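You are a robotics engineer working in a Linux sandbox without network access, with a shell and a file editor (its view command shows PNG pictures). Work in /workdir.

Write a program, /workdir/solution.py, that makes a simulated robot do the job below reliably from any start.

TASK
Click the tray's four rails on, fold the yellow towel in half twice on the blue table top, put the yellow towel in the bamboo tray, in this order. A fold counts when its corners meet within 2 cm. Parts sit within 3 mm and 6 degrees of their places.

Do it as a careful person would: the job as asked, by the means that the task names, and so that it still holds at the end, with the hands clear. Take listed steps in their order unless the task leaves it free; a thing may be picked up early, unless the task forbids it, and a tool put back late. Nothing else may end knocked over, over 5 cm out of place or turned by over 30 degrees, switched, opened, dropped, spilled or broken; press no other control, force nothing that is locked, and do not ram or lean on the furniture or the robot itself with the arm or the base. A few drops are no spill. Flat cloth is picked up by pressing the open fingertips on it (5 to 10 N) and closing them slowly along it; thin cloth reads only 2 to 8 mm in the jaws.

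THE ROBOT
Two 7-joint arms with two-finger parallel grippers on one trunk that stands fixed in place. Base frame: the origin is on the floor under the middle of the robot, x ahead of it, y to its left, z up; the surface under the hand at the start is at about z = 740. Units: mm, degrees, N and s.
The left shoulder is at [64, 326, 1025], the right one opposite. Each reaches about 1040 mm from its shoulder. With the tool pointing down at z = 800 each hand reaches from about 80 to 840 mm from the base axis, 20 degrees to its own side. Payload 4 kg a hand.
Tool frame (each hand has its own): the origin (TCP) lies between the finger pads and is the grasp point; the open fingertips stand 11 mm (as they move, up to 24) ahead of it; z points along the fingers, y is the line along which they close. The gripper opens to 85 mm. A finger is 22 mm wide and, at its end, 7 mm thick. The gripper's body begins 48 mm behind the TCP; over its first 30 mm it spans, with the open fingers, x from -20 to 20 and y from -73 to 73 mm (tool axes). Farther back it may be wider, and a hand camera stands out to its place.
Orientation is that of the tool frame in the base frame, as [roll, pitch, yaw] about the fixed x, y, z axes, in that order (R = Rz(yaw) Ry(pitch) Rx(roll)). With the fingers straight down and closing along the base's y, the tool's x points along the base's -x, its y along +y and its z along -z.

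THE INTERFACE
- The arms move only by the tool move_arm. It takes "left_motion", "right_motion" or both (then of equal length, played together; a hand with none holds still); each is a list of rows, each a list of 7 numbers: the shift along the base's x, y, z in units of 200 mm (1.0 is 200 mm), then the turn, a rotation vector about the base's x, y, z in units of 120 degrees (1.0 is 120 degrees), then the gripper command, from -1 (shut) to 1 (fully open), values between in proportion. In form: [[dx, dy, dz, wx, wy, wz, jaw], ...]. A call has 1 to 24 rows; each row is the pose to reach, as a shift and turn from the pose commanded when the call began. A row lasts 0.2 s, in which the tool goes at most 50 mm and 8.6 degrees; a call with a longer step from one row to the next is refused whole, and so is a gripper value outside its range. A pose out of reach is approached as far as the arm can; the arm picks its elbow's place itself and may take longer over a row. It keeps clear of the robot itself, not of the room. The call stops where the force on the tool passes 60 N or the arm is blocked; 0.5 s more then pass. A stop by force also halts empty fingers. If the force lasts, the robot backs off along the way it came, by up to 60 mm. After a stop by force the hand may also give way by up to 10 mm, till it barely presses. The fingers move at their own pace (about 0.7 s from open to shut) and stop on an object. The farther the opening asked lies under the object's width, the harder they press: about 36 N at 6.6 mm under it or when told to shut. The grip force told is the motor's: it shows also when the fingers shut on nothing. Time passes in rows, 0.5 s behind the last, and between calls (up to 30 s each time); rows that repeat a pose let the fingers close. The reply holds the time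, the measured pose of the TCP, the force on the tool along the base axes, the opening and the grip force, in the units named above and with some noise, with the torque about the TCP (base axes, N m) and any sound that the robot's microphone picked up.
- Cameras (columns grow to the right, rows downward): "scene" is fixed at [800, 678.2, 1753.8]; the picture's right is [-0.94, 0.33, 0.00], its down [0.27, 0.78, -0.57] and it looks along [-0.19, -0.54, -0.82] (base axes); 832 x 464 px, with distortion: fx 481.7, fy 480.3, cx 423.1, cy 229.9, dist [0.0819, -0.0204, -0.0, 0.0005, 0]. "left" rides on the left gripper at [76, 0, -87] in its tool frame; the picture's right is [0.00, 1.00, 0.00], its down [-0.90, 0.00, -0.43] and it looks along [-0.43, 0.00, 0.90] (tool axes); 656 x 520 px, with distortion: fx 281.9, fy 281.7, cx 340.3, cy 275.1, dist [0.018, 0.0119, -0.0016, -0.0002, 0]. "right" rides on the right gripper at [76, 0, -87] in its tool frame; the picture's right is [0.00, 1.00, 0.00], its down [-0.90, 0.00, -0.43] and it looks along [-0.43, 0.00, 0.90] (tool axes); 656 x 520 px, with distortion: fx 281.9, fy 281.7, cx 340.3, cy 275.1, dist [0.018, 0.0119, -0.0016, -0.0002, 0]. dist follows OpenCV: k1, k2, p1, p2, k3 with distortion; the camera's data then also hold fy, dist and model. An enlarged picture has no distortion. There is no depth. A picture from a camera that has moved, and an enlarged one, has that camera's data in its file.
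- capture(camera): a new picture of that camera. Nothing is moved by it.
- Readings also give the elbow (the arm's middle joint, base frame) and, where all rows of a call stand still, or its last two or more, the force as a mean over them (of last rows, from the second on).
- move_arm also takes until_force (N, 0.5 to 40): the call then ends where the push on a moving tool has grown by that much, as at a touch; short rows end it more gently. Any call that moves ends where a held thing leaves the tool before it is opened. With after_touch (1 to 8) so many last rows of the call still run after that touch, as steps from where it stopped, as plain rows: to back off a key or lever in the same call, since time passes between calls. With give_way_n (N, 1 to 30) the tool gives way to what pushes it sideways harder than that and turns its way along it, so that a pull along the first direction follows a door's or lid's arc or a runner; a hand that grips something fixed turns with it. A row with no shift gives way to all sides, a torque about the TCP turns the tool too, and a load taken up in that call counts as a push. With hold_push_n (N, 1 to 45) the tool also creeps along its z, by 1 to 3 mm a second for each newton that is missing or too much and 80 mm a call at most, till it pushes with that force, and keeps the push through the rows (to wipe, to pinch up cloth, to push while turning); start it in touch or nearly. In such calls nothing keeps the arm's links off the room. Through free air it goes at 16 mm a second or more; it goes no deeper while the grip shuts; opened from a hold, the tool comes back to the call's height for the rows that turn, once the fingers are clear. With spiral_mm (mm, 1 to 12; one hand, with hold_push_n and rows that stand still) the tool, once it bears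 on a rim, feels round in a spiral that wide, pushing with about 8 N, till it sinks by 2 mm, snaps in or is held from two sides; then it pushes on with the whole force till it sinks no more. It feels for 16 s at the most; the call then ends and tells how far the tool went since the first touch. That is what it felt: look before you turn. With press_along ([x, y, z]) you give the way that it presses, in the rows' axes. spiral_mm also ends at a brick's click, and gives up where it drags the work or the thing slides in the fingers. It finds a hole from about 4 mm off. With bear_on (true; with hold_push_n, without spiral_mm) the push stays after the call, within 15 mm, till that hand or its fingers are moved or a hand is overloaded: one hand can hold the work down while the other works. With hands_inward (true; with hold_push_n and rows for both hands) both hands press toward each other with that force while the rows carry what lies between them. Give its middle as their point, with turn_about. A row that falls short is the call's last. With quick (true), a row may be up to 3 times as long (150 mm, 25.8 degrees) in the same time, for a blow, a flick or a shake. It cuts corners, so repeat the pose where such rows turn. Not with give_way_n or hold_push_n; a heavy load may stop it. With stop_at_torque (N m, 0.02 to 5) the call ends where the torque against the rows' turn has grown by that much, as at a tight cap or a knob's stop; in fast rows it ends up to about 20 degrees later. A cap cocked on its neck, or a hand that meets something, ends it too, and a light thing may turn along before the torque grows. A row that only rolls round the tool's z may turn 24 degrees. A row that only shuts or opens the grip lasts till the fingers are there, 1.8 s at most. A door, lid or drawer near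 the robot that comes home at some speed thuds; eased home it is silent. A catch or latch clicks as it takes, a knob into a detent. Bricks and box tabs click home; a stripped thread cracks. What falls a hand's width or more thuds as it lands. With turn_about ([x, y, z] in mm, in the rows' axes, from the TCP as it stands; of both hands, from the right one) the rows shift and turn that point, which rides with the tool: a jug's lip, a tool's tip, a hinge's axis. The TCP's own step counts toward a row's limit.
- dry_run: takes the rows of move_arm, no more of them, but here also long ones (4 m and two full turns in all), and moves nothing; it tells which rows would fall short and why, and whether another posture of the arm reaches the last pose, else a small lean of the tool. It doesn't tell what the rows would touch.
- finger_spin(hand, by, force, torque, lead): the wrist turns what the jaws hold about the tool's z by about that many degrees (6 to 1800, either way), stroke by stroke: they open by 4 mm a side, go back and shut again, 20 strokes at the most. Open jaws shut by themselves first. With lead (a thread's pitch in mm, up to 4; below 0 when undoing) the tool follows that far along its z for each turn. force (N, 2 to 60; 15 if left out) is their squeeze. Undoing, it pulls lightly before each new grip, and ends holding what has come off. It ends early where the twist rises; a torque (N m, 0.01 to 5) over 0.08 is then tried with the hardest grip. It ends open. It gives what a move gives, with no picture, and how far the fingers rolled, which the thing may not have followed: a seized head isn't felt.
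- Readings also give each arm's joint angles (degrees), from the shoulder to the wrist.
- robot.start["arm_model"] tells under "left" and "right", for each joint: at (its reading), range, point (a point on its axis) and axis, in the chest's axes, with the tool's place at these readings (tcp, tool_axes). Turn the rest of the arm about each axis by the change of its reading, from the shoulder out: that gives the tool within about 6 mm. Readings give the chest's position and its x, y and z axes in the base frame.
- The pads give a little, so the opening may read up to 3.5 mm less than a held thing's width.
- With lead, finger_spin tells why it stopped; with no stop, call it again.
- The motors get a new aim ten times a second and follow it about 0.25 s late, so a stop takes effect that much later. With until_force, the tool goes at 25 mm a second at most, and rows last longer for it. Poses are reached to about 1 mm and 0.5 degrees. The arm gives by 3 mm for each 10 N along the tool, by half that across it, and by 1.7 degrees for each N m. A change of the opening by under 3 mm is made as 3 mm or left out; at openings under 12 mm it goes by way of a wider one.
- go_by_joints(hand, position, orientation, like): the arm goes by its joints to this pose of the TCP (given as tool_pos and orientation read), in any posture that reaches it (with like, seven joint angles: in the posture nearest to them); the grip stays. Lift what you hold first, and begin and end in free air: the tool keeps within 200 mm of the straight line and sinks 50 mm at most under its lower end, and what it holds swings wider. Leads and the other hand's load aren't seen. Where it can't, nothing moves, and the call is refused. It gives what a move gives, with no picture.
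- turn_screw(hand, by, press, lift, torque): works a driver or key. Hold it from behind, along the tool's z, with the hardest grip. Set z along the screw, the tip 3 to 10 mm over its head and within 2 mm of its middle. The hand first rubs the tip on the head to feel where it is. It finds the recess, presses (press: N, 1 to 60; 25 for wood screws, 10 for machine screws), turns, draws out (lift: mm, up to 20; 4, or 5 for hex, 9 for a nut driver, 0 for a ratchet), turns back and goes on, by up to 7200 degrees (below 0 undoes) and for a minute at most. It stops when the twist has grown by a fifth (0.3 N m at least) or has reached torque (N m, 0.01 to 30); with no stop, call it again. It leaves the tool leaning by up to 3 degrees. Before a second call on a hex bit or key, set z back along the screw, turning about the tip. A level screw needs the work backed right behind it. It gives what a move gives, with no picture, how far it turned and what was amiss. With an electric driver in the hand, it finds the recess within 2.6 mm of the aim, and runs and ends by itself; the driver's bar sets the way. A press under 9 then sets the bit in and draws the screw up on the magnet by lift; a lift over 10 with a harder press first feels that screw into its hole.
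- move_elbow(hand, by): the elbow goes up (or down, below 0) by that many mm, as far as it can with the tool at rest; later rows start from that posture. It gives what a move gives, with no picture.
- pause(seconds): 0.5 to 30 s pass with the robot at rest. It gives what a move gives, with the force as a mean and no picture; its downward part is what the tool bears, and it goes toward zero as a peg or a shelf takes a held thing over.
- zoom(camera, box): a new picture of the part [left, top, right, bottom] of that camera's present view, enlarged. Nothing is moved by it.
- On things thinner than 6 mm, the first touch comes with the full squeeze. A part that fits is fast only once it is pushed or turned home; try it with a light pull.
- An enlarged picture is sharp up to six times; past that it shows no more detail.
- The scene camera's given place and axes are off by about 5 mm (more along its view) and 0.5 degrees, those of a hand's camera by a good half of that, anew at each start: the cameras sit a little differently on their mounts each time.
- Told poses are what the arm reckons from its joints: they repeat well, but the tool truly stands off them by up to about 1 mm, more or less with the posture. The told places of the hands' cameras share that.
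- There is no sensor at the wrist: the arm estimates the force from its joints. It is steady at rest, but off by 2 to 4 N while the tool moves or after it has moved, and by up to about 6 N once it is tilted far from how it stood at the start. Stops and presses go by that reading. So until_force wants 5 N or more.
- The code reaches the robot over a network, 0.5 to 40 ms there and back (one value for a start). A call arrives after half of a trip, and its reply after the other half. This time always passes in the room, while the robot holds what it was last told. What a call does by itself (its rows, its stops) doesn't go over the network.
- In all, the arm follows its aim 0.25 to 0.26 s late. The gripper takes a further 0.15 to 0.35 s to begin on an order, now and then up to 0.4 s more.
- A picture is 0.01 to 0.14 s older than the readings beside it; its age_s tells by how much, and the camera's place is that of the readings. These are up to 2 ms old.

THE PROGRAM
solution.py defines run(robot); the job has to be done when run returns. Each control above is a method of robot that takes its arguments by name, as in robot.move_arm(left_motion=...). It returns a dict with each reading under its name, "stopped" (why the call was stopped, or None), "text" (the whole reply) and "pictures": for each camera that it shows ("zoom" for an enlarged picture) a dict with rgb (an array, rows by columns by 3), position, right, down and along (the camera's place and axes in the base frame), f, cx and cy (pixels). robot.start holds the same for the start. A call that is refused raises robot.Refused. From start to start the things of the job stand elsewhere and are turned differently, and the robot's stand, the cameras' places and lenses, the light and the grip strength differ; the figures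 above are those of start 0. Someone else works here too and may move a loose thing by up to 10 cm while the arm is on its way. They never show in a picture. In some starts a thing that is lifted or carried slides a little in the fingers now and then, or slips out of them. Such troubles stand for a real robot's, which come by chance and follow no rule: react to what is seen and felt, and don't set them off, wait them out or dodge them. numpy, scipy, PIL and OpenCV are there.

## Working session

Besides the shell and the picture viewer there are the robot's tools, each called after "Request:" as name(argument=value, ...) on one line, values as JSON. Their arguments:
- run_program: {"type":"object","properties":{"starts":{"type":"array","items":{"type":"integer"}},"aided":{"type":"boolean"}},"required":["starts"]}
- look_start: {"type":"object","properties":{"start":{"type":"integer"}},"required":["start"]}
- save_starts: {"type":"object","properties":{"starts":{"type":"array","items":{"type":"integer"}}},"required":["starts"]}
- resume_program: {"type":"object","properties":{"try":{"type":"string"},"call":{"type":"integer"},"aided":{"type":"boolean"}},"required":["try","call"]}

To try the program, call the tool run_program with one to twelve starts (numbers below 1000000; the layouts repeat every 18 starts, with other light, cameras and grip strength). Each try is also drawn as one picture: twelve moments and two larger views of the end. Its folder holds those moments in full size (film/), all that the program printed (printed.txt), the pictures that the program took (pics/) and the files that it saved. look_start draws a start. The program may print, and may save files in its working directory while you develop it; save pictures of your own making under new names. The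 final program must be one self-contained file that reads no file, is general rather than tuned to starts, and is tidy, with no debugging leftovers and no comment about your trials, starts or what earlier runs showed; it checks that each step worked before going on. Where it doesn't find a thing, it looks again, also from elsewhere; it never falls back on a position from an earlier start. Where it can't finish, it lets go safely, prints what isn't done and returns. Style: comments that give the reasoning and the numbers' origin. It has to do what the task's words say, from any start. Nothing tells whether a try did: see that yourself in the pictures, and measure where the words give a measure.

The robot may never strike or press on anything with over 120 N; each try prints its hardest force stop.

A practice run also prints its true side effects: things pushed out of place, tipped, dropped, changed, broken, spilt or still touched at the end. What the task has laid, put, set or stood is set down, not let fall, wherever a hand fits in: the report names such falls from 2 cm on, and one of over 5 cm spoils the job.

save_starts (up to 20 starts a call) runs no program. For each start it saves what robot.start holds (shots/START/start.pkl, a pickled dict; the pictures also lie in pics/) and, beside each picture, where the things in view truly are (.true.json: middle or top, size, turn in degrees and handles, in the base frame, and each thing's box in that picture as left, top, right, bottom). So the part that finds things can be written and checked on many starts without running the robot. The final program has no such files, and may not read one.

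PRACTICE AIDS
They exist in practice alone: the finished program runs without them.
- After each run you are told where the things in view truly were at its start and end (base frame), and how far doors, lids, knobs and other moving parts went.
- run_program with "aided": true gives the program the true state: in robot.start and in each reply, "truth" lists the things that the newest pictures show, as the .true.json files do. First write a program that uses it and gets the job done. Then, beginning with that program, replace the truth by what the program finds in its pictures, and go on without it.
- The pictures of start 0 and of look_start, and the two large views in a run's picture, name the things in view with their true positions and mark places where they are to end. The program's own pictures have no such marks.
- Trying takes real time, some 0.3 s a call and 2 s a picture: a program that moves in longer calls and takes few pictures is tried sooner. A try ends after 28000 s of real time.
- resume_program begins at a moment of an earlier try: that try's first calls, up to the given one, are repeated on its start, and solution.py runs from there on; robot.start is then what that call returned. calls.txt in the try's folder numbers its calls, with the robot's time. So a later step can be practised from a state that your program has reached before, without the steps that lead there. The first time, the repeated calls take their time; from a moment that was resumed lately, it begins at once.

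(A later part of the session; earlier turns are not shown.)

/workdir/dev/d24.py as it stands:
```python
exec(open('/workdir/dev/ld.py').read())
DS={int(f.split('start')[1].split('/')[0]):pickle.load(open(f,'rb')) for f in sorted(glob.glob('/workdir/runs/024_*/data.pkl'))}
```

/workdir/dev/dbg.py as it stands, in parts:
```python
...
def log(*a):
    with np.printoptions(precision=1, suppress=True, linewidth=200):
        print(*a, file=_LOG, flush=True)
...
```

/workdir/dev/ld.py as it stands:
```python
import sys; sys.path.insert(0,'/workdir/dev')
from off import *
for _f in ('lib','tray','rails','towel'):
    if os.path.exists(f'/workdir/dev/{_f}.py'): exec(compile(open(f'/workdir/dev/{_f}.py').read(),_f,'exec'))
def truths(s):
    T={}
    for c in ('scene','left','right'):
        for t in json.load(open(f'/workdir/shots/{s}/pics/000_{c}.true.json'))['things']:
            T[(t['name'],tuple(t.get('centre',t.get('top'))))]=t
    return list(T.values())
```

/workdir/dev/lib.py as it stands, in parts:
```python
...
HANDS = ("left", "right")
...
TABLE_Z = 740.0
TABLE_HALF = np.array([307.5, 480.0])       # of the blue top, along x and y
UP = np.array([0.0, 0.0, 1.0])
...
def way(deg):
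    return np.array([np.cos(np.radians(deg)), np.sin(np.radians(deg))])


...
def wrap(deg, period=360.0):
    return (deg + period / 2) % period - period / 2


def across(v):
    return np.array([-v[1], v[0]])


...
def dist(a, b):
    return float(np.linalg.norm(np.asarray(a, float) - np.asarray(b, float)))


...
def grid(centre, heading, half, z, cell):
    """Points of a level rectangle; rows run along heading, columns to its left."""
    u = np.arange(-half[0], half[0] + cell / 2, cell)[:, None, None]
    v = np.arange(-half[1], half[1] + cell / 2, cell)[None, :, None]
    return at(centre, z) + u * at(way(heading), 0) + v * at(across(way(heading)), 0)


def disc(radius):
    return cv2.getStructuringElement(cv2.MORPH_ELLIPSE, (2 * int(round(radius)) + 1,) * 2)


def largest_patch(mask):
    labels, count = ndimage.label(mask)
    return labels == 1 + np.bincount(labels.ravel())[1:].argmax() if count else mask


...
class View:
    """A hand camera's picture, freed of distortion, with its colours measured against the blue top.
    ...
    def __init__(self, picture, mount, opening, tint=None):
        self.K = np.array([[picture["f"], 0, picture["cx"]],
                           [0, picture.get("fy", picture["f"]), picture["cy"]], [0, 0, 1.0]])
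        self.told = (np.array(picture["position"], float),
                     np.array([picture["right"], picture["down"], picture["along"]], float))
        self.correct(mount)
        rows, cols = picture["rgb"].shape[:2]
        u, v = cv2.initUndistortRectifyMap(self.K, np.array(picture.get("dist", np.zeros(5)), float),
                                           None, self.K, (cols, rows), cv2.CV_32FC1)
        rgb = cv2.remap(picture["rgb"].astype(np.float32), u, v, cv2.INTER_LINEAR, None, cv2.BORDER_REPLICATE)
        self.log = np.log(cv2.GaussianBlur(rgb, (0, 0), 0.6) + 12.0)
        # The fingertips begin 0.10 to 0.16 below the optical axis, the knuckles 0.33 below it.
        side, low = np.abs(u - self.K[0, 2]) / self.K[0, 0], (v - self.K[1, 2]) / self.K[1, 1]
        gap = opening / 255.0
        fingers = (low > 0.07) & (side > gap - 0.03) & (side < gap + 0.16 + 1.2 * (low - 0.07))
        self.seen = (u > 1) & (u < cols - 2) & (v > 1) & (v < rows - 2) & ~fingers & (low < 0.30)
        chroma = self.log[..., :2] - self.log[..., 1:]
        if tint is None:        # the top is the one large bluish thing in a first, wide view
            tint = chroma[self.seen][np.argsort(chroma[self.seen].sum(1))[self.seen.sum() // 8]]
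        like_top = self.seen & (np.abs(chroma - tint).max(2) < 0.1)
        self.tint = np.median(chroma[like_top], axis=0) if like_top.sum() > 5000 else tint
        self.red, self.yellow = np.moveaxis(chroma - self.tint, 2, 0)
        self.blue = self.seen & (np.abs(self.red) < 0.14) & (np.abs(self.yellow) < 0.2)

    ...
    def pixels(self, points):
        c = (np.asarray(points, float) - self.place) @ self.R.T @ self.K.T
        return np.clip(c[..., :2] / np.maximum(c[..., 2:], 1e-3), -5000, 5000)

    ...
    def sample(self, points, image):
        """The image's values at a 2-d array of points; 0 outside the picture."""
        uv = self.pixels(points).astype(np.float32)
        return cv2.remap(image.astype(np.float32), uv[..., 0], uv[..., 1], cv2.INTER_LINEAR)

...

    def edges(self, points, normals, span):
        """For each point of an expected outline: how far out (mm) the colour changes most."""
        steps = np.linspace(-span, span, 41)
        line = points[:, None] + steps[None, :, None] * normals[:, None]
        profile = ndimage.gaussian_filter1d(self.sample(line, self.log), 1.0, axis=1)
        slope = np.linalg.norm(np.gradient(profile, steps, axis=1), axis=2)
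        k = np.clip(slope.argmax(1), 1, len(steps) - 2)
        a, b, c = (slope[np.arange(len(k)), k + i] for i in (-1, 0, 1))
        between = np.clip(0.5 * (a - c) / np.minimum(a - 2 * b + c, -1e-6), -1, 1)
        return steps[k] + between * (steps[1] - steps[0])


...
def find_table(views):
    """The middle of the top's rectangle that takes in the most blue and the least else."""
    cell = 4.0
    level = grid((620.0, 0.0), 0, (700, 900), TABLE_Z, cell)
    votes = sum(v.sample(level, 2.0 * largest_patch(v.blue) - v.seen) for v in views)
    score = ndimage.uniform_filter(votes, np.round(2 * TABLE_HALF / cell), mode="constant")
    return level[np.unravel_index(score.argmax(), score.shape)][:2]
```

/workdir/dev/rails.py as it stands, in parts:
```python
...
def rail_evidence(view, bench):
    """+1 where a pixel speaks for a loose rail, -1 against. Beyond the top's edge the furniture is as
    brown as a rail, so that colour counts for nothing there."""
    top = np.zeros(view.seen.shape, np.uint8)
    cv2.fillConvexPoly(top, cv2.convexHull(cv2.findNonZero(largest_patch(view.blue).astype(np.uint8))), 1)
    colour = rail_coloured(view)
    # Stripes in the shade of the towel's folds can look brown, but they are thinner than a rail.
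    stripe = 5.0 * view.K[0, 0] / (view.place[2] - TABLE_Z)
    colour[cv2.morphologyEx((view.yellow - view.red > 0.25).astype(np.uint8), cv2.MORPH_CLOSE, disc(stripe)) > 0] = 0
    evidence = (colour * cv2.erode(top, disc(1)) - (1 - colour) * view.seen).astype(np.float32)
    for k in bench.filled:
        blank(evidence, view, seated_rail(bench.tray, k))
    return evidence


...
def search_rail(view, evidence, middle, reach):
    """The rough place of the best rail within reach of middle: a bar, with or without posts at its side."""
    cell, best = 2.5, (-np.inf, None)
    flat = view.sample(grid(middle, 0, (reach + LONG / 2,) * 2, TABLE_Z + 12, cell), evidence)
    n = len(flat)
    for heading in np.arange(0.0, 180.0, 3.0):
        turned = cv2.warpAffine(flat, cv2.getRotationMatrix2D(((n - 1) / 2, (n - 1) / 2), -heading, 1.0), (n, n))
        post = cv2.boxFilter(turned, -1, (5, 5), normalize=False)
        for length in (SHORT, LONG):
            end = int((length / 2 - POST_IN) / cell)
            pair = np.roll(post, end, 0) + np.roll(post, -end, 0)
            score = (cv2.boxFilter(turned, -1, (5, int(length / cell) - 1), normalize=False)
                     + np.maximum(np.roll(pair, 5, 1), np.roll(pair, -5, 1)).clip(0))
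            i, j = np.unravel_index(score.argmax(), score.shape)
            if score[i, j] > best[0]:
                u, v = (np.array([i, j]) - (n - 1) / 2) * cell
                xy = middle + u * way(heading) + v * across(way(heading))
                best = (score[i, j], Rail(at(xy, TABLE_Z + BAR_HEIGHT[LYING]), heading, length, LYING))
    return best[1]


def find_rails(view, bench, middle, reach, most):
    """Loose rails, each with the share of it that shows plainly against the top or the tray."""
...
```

View /workdir/pics/m.png

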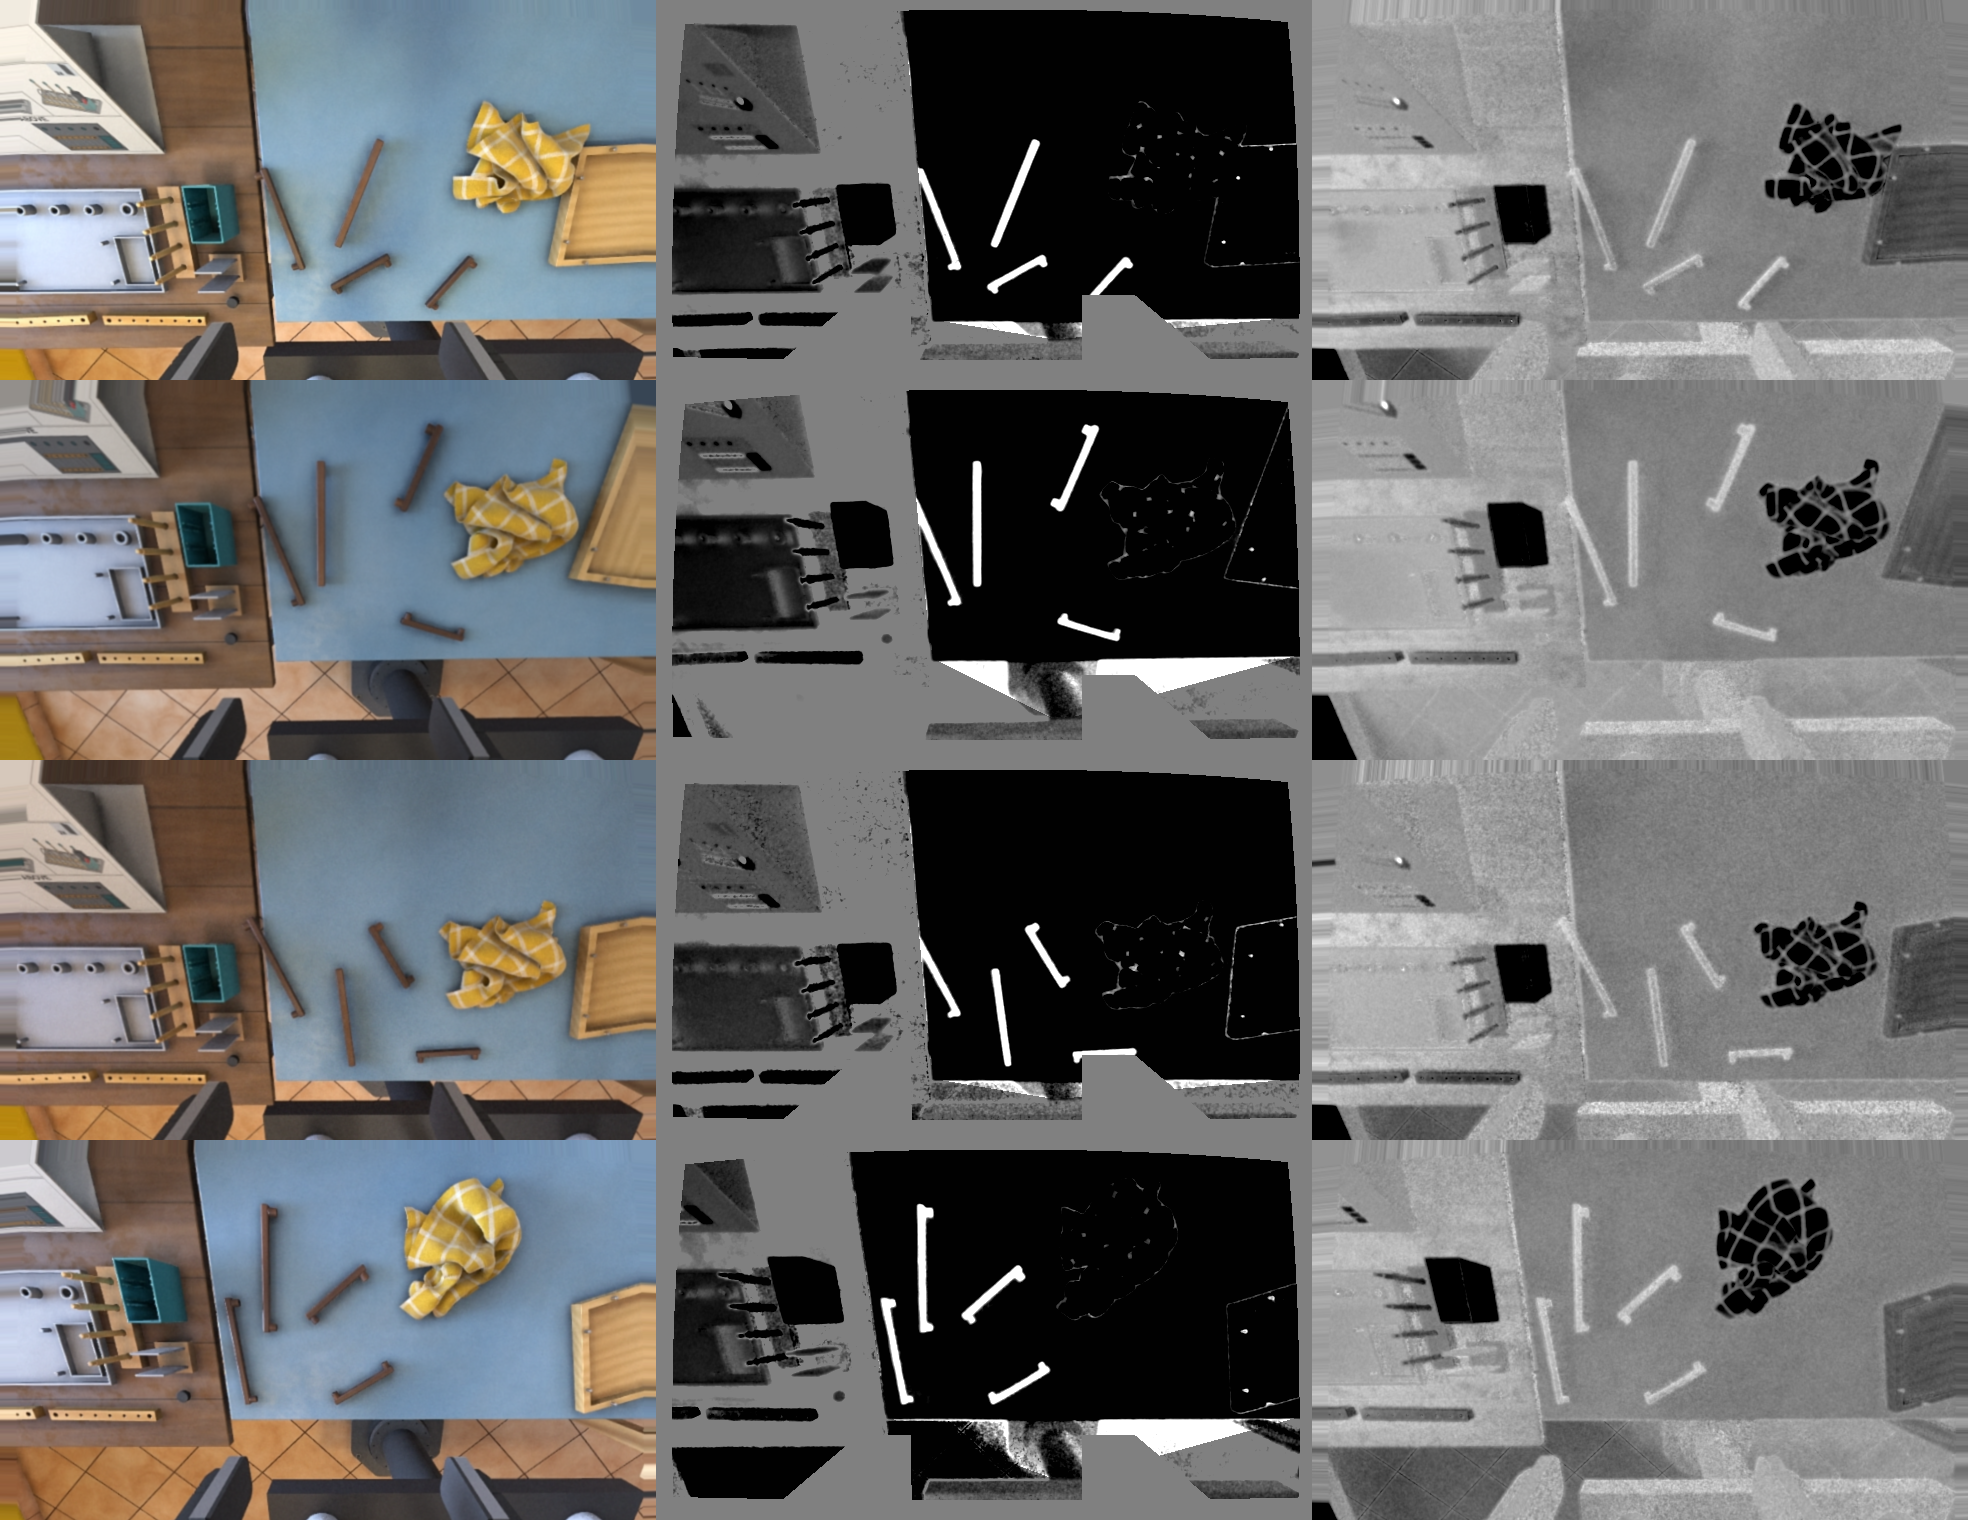

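```bash
cd /workdir && python3 - <<'E'
exec(open('/workdir/dev/d24.py').read())
for s,D in DS.items():
    Z=np.zeros(6); tb=[t for k in D for t in D[k]['truth'] if 'blue' in t['name']][0]; c=np.array(tb['top'][:2]); o=[]
    for h in HANDS:
        v=View(D['survey_'+h]['pic'],Z,85); g=grid(c,0,(400,560),740,1); b=v.sample(g,v.blue)>.5
        y=g[0,:,1]-c[1]; x=g[:,0,0]-c[0]
        p=np.percentile(b[120:350],75,axis=0)>.5; q=np.percentile(b[:,200:900],65,axis=1)>.5
        L=v.log.mean(2); m=np.median(L[v.blue]); Lg=v.sample(g,L)-m; 
        o+=[h,y[p & (np.abs(y)<500)][[0,-1]],x[q][0],np.percentile(Lg[100:][b[100:]],[0.5,99.5]),np.percentile(Lg[:85,200:900][b[:85,200:900]],[50,99]) if b[:85,200:900].any() else None]
    print(s,*o)
E
```

```text
Traceback (most recent call last):
  File "<stdin>", line 7, in <module>
TypeError: numpy boolean subtract, the `-` operator, is not supported, use the bitwise_xor, the `^` operator, or the logical_xor function instead.
```

```bash
cd /workdir && python3 - <<'E'
exec(open('/workdir/dev/d24.py').read())
np.set_printoptions(precision=2)
for s,D in DS.items():
    Z=np.zeros(6); tb=[t for k in D for t in D[k]['truth'] if 'blue' in t['name']][0]; c=np.array(tb['top'][:2]); o=[]
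    for h in HANDS:
        v=View(D['survey_'+h]['pic'],Z,85); g=grid(c,0,(400,560),740,1); b=v.sample(g,v.blue)>.5
        y=g[0,:,1]-c[1]; x=g[:,0,0]-c[0]
        p=b[120:350].mean(0)>.2; q=b[:,200:900].mean(1)>.3
        L=v.log.mean(2); m=np.median(L[v.blue]); Lg=v.sample(g,L)-m; 
        o+=[h,y[p & (np.abs(y)<500)][[0,-1]],x[q][0],np.percentile(Lg[100:][b[100:]],[0.5,99.5]),np.percentile(Lg[:85,200:900][b[:85,200:900]],[50,99]) if b[:85,200:900].any() else None]
    print(s,*o)
E
```

```text
22 left [-333.  493.] -313.0 [-0.48  0.24] [-0.72 -0.1 ] right [-488.  495.] -313.0 [-0.59  0.23] [-0.7  -0.29]
25 left [-287.  488.] -315.0 [-0.59  0.18] [-0.77 -0.28] right [-489.  471.] -315.0 [-0.68  0.23] [-0.71 -0.32]
26 left [-262.  491.] -318.0 [-0.52  0.18] [-0.51  0.13] right [-493.  498.] -320.0 [-0.74  0.21] [-0.39  0.17]
27 left [-327.  496.] -312.0 [-0.47  0.25] [-0.76 -0.2 ] right [-486.  499.] -320.0 [-0.56  0.28] [0.08 0.19]
28 left [-348.  486.] -316.0 [-0.46  0.26] [-0.06  0.18] right [-327.  443.] -316.0 [-0.59  0.22] [-0.24  0.02]
29 left [-237.  491.] -317.0 [-0.58  0.17] [-0.75  0.04] right [-487.  484.] -308.0 [-0.65  0.16] [-1.04 -0.95]
30 left [-210.  489.] -314.0 [-0.58  0.16] [-0.49  0.07] right [-488.  495.] -311.0 [-0.61  0.24] [-0.71 -0.35]
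31 left [-331.  489.] -310.0 [-0.51  0.26] [-0.82 -0.28] right [-490.  484.] -313.0 [-0.61  0.3 ] [-0.85 -0.26]
32 left [-251.  484.] -314.0 [-0.57  0.14] [-0.76 -0.48] right [-478.  371.] -312.0 [-0.67  0.3 ] [-0.75 -0.54]
33 left [-402.  490.] -318.0 [-0.45  0.24] [-0.08  0.11] right [-493.  478.] -317.0 [-0.6   0.22] [-0.13  0.07]
34 left [-141.  484.] -312.0 [-0.71  0.23] [-0.67 -0.33] right [-486.  397.] -311.0 [-0.8   0.37] [-0.56 -0.41]
35 left [-330.  489.] -312.0 [-0.48  0.17] [-0.78 -0.57] right [-486.  496.] -316.0 [-0.62  0.23] [-0.1   0.17]
```

```bash
cd /workdir && python3 - <<'E'
s=open('dev/lib.py').read()
s=s.replace("TABLE_HALF = np.array([307.5, 480.0])  ","TABLE_HALF = np.array([314.0, 487.0])  ")
s=s.replace('''        gap = opening / 255.0
        fingers = (low > 0.07) & (side > gap - 0.03) & (side < gap + 0.16 + 1.2 * (low - 0.07))''','''        gap, tips = opening / 255.0, 0.08 + 0.06 * opening / 85.0
        fingers = (low > tips) & (side > gap - 0.04) & (side < gap + 0.16 + 1.2 * (low - tips))''')
s=s.replace('''    def edges(self''','''    def region(self, outline):
        """The pixels within a convex outline of points in space."""
        mask = np.zeros(self.seen.shape, np.uint8)
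        ahead = outline[(outline - self.place) @ self.R[2] > 30]
        if len(ahead):
            cv2.fillConvexPoly(mask, cv2.convexHull(np.round(self.pixels(ahead)).astype(np.int32)), 1)
        return mask > 0

    def edges(self''')
s=s.replace('''    votes = sum(v.sample(level, 2.0 * largest_patch(v.blue) - v.seen) for v in views)
    score = ndimage.uniform_filter(votes, np.round(2 * TABLE_HALF / cell), mode="constant")''','''    votes = sum(v.sample(level, 2.0 * largest_patch(v.blue) - v.seen) for v in views)
    score = ndimage.uniform_filter(votes, 2 * (TABLE_HALF // cell) + 1, mode="constant")''')
open('dev/lib.py','w').write(s)
s=open('dev/rails.py').read()
s=s.replace('''    top = np.zeros(view.seen.shape, np.uint8)
    cv2.fillConvexPoly(top, cv2.convexHull(cv2.findNonZero(largest_patch(view.blue).astype(np.uint8))), 1)
''','''    # The side edges are taken from this very picture: they must be right to a pixel or two.
    rough = view.region(grid(bench.table, 0, TABLE_HALF + [-10, 10], TABLE_Z, 4.0).reshape(-1, 3))
    top = np.zeros(view.seen.shape, np.uint8)
    blue = cv2.findNonZero(cv2.morphologyEx((view.blue & rough).astype(np.uint8), cv2.MORPH_OPEN, disc(2)))
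    if blue is not None:
        cv2.fillConvexPoly(top, cv2.convexHull(blue), 1)
''')
s=s.replace('''    n = len(flat)
    for heading in np.arange(0.0, 180.0, 3.0):''','''    n = len(flat)
    too_far = np.hypot(*(np.indices((n, n)) - (n - 1) / 2)) * cell > reach
    for heading in np.arange(0.0, 180.0, 3.0):''')
s=s.replace('''.clip(0))
            i, j''','''.clip(0))
            score[too_far] = -np.inf
            i, j''')
open('dev/rails.py','w').write(s)
E
cat > dev/t_rails.py <<'E'
exec(open('/workdir/dev/d24.py').read())
import time
class B: filled=set(); tray=None
for s,D in DS.items():
    Z=np.zeros(6); V={h:View(D['survey_'+h]['pic'],Z,85) for h in HANDS}
    tb=[t for k in D for t in D[k]['truth'] if 'blue' in t['name']][0]; c=B.table=find_table(V.values())
    R=[D[k]['t'] for k in D if k.startswith('rail')]
    def cmp(r):
        t=min(R,key=lambda t:dist(t['centre'][:2],r.middle[:2])); a=t['yaw']+(-90 if 'long' in t['name'] else 0)
        m=r.middle[:2]+(7*across(way(r.heading)) if r.roll==90 else 0)
        return f"[{t['name'][0]}{t['tilt']}:{r.length:.0f}/{r.roll:.0f} {(m-t['centre'][:2]).round()} {wrap(r.heading-a,360 if r.roll==90 else 180):.0f}"
    t0=time.time(); F=find_rails(V['left'],B,c+[0,200],450,5)
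    print(s,c-tb['top'][:2],*[cmp(r)+f' {sh:.2f}]' for r,sh in F],round(time.time()-t0,1))
    print('  R',*[cmp(r)+f' {sh:.2f}]' for r,sh in find_rails(V['right'],B,c+[0,-200],450,5)])
    o=[]
    for k in D:
        if k.startswith('rail'):
            v=View(D[k]['pic'],Z,85,V['left'].tint); r,sh=find_rails(v,B,np.array(D[k]['t']['centre'][:2]),25,1)[0]; o.append(cmp(r)+f' {sh:.2f}]')
    print('   ',*o)
E
python3 dev/t_rails.py
```

```text
22 [1. 5.] [l90:210/90 [1. 5.] 1 0.73] [l0:210/0 [2. 4.] 0 0.86] [s90:140/90 [-1.  1.] 0 0.62] [s90:140/90 [-1.  3.] 0 0.70] 0.7
  R [s90:140/90 [1. 2.] 0 0.66]
    [l90:210/90 [1. 2.] 1 0.82] [l0:210/0 [3. 1.] 0 0.90] [s90:140/90 [2. 1.] 0 0.93] [s90:140/90 [3. 1.] 0 0.91]
25 [ 1. -3.] [l0:210/180 [-5.  2.] 0 0.82] [l90:210/90 [-1.  2.] 2 0.65] [s90:140/90 [-8.  6.] 0 0.67] [s90:140/90 [0. 4.] -1 0.62] 0.7
  R [s90:140/180 [ 2. -4.] -1 0.54] [s90:140/90 [ 1. -0.] -0 0.56]
    [l90:210/90 [1. 3.] 2 0.70] [l0:210/180 [-7.  2.] 0 0.86] [s90:140/90 [-4.  4.] -0 0.75] [s90:140/90 [5. 5.] -0 0.75]
26 [-5.  3.] [l0:210/0 [-1.  1.] 0 0.90] [l0:210/180 [-2.  3.] -0 0.88] [s90:140/90 [-2. -1.] 0 0.75] [s90:140/90 [-3. -2.] 1 0.80] 0.7
  R [s90:140/90 [-5.  2.] 0 0.60] [s90:140/90 [-3.  6.] 2 0.47]
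    [l0:210/0 [ 1. -0.] 0 0.91] [l0:210/0 [ 2. -1.] 0 0.93] [s90:140/90 [ 2. -1.] 0 0.91] [s90:140/90 [-2. -1.] -0 0.92]
27 [-2.  9.] [l0:210/180 [-1.  7.] 0 0.87] [l90:210/90 [2. 9.] -17 0.52] [s90:140/90 [-0.  7.] 0 0.51] [s90:140/90 [2. 6.] -0 0.77] 0.7
  R [s90:140/90 [-4. 10.] 0 0.55] [s90:140/90 [-7.  8.] 1 0.59]
    [l90:210/90 [-2.  5.] -18 0.59] [l0:210/180 [2. 6.] -0 0.92] [s90:140/90 [-3.  5.] -0 0.90] [s90:140/90 [ 4. -0.] 0 0.88]
28 [ 0. -1.] [l90:210/90 [ 1. -5.] 0 0.87] [l90:210/90 [ 0. -2.] 0 0.73] [s90:140/90 [-1. -5.] -1 0.73] [s0:140/180 [-6. -2.] -0 0.70] 0.7
  R [s90:140/90 [3. 6.] -2 0.52] [l90:140/180 [ -9. -19.] 1 0.50]
    [l90:210/90 [-1. -2.] 0 0.90] [l90:210/90 [ 4. -0.] -0 0.94] [s0:140/0 [ 2. -1.] -0 0.88] [s90:140/90 [ 1. -3.] -0 0.89]
29 [1. 1.] [l90:210/90 [-0. -0.] 1 0.67] [l90:210/90 [ 1. -1.] -1 0.83] [s90:140/90 [-3.  1.] -1 0.54] [s90:140/90 [ 0. -0.] 0 0.81] 0.7
  R [s90:140/90 [ 3. -3.] 0 0.75] [l90:140/180 [  9. -35.] 1 0.71]
    [l90:210/90 [ 3. -1.] -1 0.90] [l90:210/90 [ 0. -4.] 0 0.94] [s90:140/90 [-1. -3.] 0 0.92] [s90:140/90 [1. 2.] 1 0.91]
30 [-1. -1.] [l0:210/180 [0. 2.] -0 0.88] [s90:140/90 [-1. -1.] -0 0.73] [s90:140/90 [-1. -1.] -1 0.76] [l90:210/90 [-2.  0.] -180 0.48] 0.7
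  R [s90:140/90 [4. 2.] -3 0.54] [s90:140/90 [2. 1.] -2 0.43]
    [l0:210/0 [-0.  1.] -0 0.91] [l90:210/90 [ 1. -1.] -180 0.63] [s90:140/90 [ 0. -1.] -0 0.89] [s90:140/90 [-0. -2.] -1 0.89]
31 [ 1. -3.] [l0:210/180 [0. 2.] 0 0.84] [s90:140/90 [2. 1.] -0 0.71] [s90:140/90 [3. 2.] 0 0.73] [l90:210/90 [ 3. -0.] 2 0.32] 0.7
  R [s90:140/90 [ 0. -8.] -1 0.55] [s90:140/90 [ 2. -6.] -1 0.58]
    [l0:210/180 [0. 2.] 0 0.95] [l90:210/90 [3. 1.] 3 0.32] [s90:140/90 [ 2. -1.] -0 0.86] [s90:140/90 [ 1. -2.] -0 0.87]
32 [2. 1.] [l90:210/90 [-1. -5.] 0 0.74] [l90:210/90 [-0. -5.] -0 0.65] [s90:140/90 [-1. -3.] -0 0.75] [s90:140/90 [-2. -4.] 0 0.84] 0.7
  R [s90:140/0 [-0.  2.] -2 0.38] [s90:140/90 [4. 2.] -2 0.36]
    [l90:210/90 [-0. -5.] 0 0.84] [l90:210/90 [-1. -5.] -0 0.86] [s90:140/90 [-4. -2.] 0 0.88] [s90:140/90 [-3. -1.] -0 0.85]
33 [-5.  3.] [l90:210/90 [-1.  0.] 0 0.80] [l90:210/90 [-1.  0.] 0 0.87] [s90:140/90 [-2.  1.] 0 0.63] [s90:140/90 [-3. -2.] -1 0.62] 0.7
  R [l90:210/90 [ 1. -5.] -0 0.57] [s90:140/180 [ 2. -8.] 2 0.52]
    [l90:210/90 [-1. -0.] 0 0.92] [l90:210/90 [-1.  0.] 0 0.92] [s90:140/90 [ 0. -0.] 1 0.94] [s90:140/90 [ 2. -1.] 0 0.91]
34 [ 3. -1.] [l90:210/90 [ 3. -3.] 0 0.88] [l90:210/90 [ 3. -3.] 19 0.61] [s90:140/90 [ 4. -2.] 0 0.83] [s90:140/90 [ 2. -3.] 1 0.84] 0.7
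  R [s90:140/90 [6. 3.] -1 0.33]
    [l90:210/90 [-1. -2.] 18 0.76] [l90:210/90 [ 2. -2.] 0 0.92] [s90:140/90 [ 1. -2.] 0 0.89] [s90:140/90 [4. 1.] 0 0.90]
35 [-3.  1.] [l90:210/90 [4. 1.] 0 0.76] [l90:210/90 [ 4. -0.] 0 0.84] [s90:140/90 [ 5. -1.] 0 0.79] [s0:140/180 [ 2. -1.] 0 0.72] 0.7
  R [l90:210/90 [-1.  4.] -0 0.59] [s90:140/90 [-1.  3.] 0 0.49]
    [l90:210/90 [3. 1.] 0 0.91] [l90:210/90 [ 2. -1.] 1 0.93] [s0:140/180 [2. 0.] 0 0.88] [s90:140/90 [1. 2.] 0 0.91]
```

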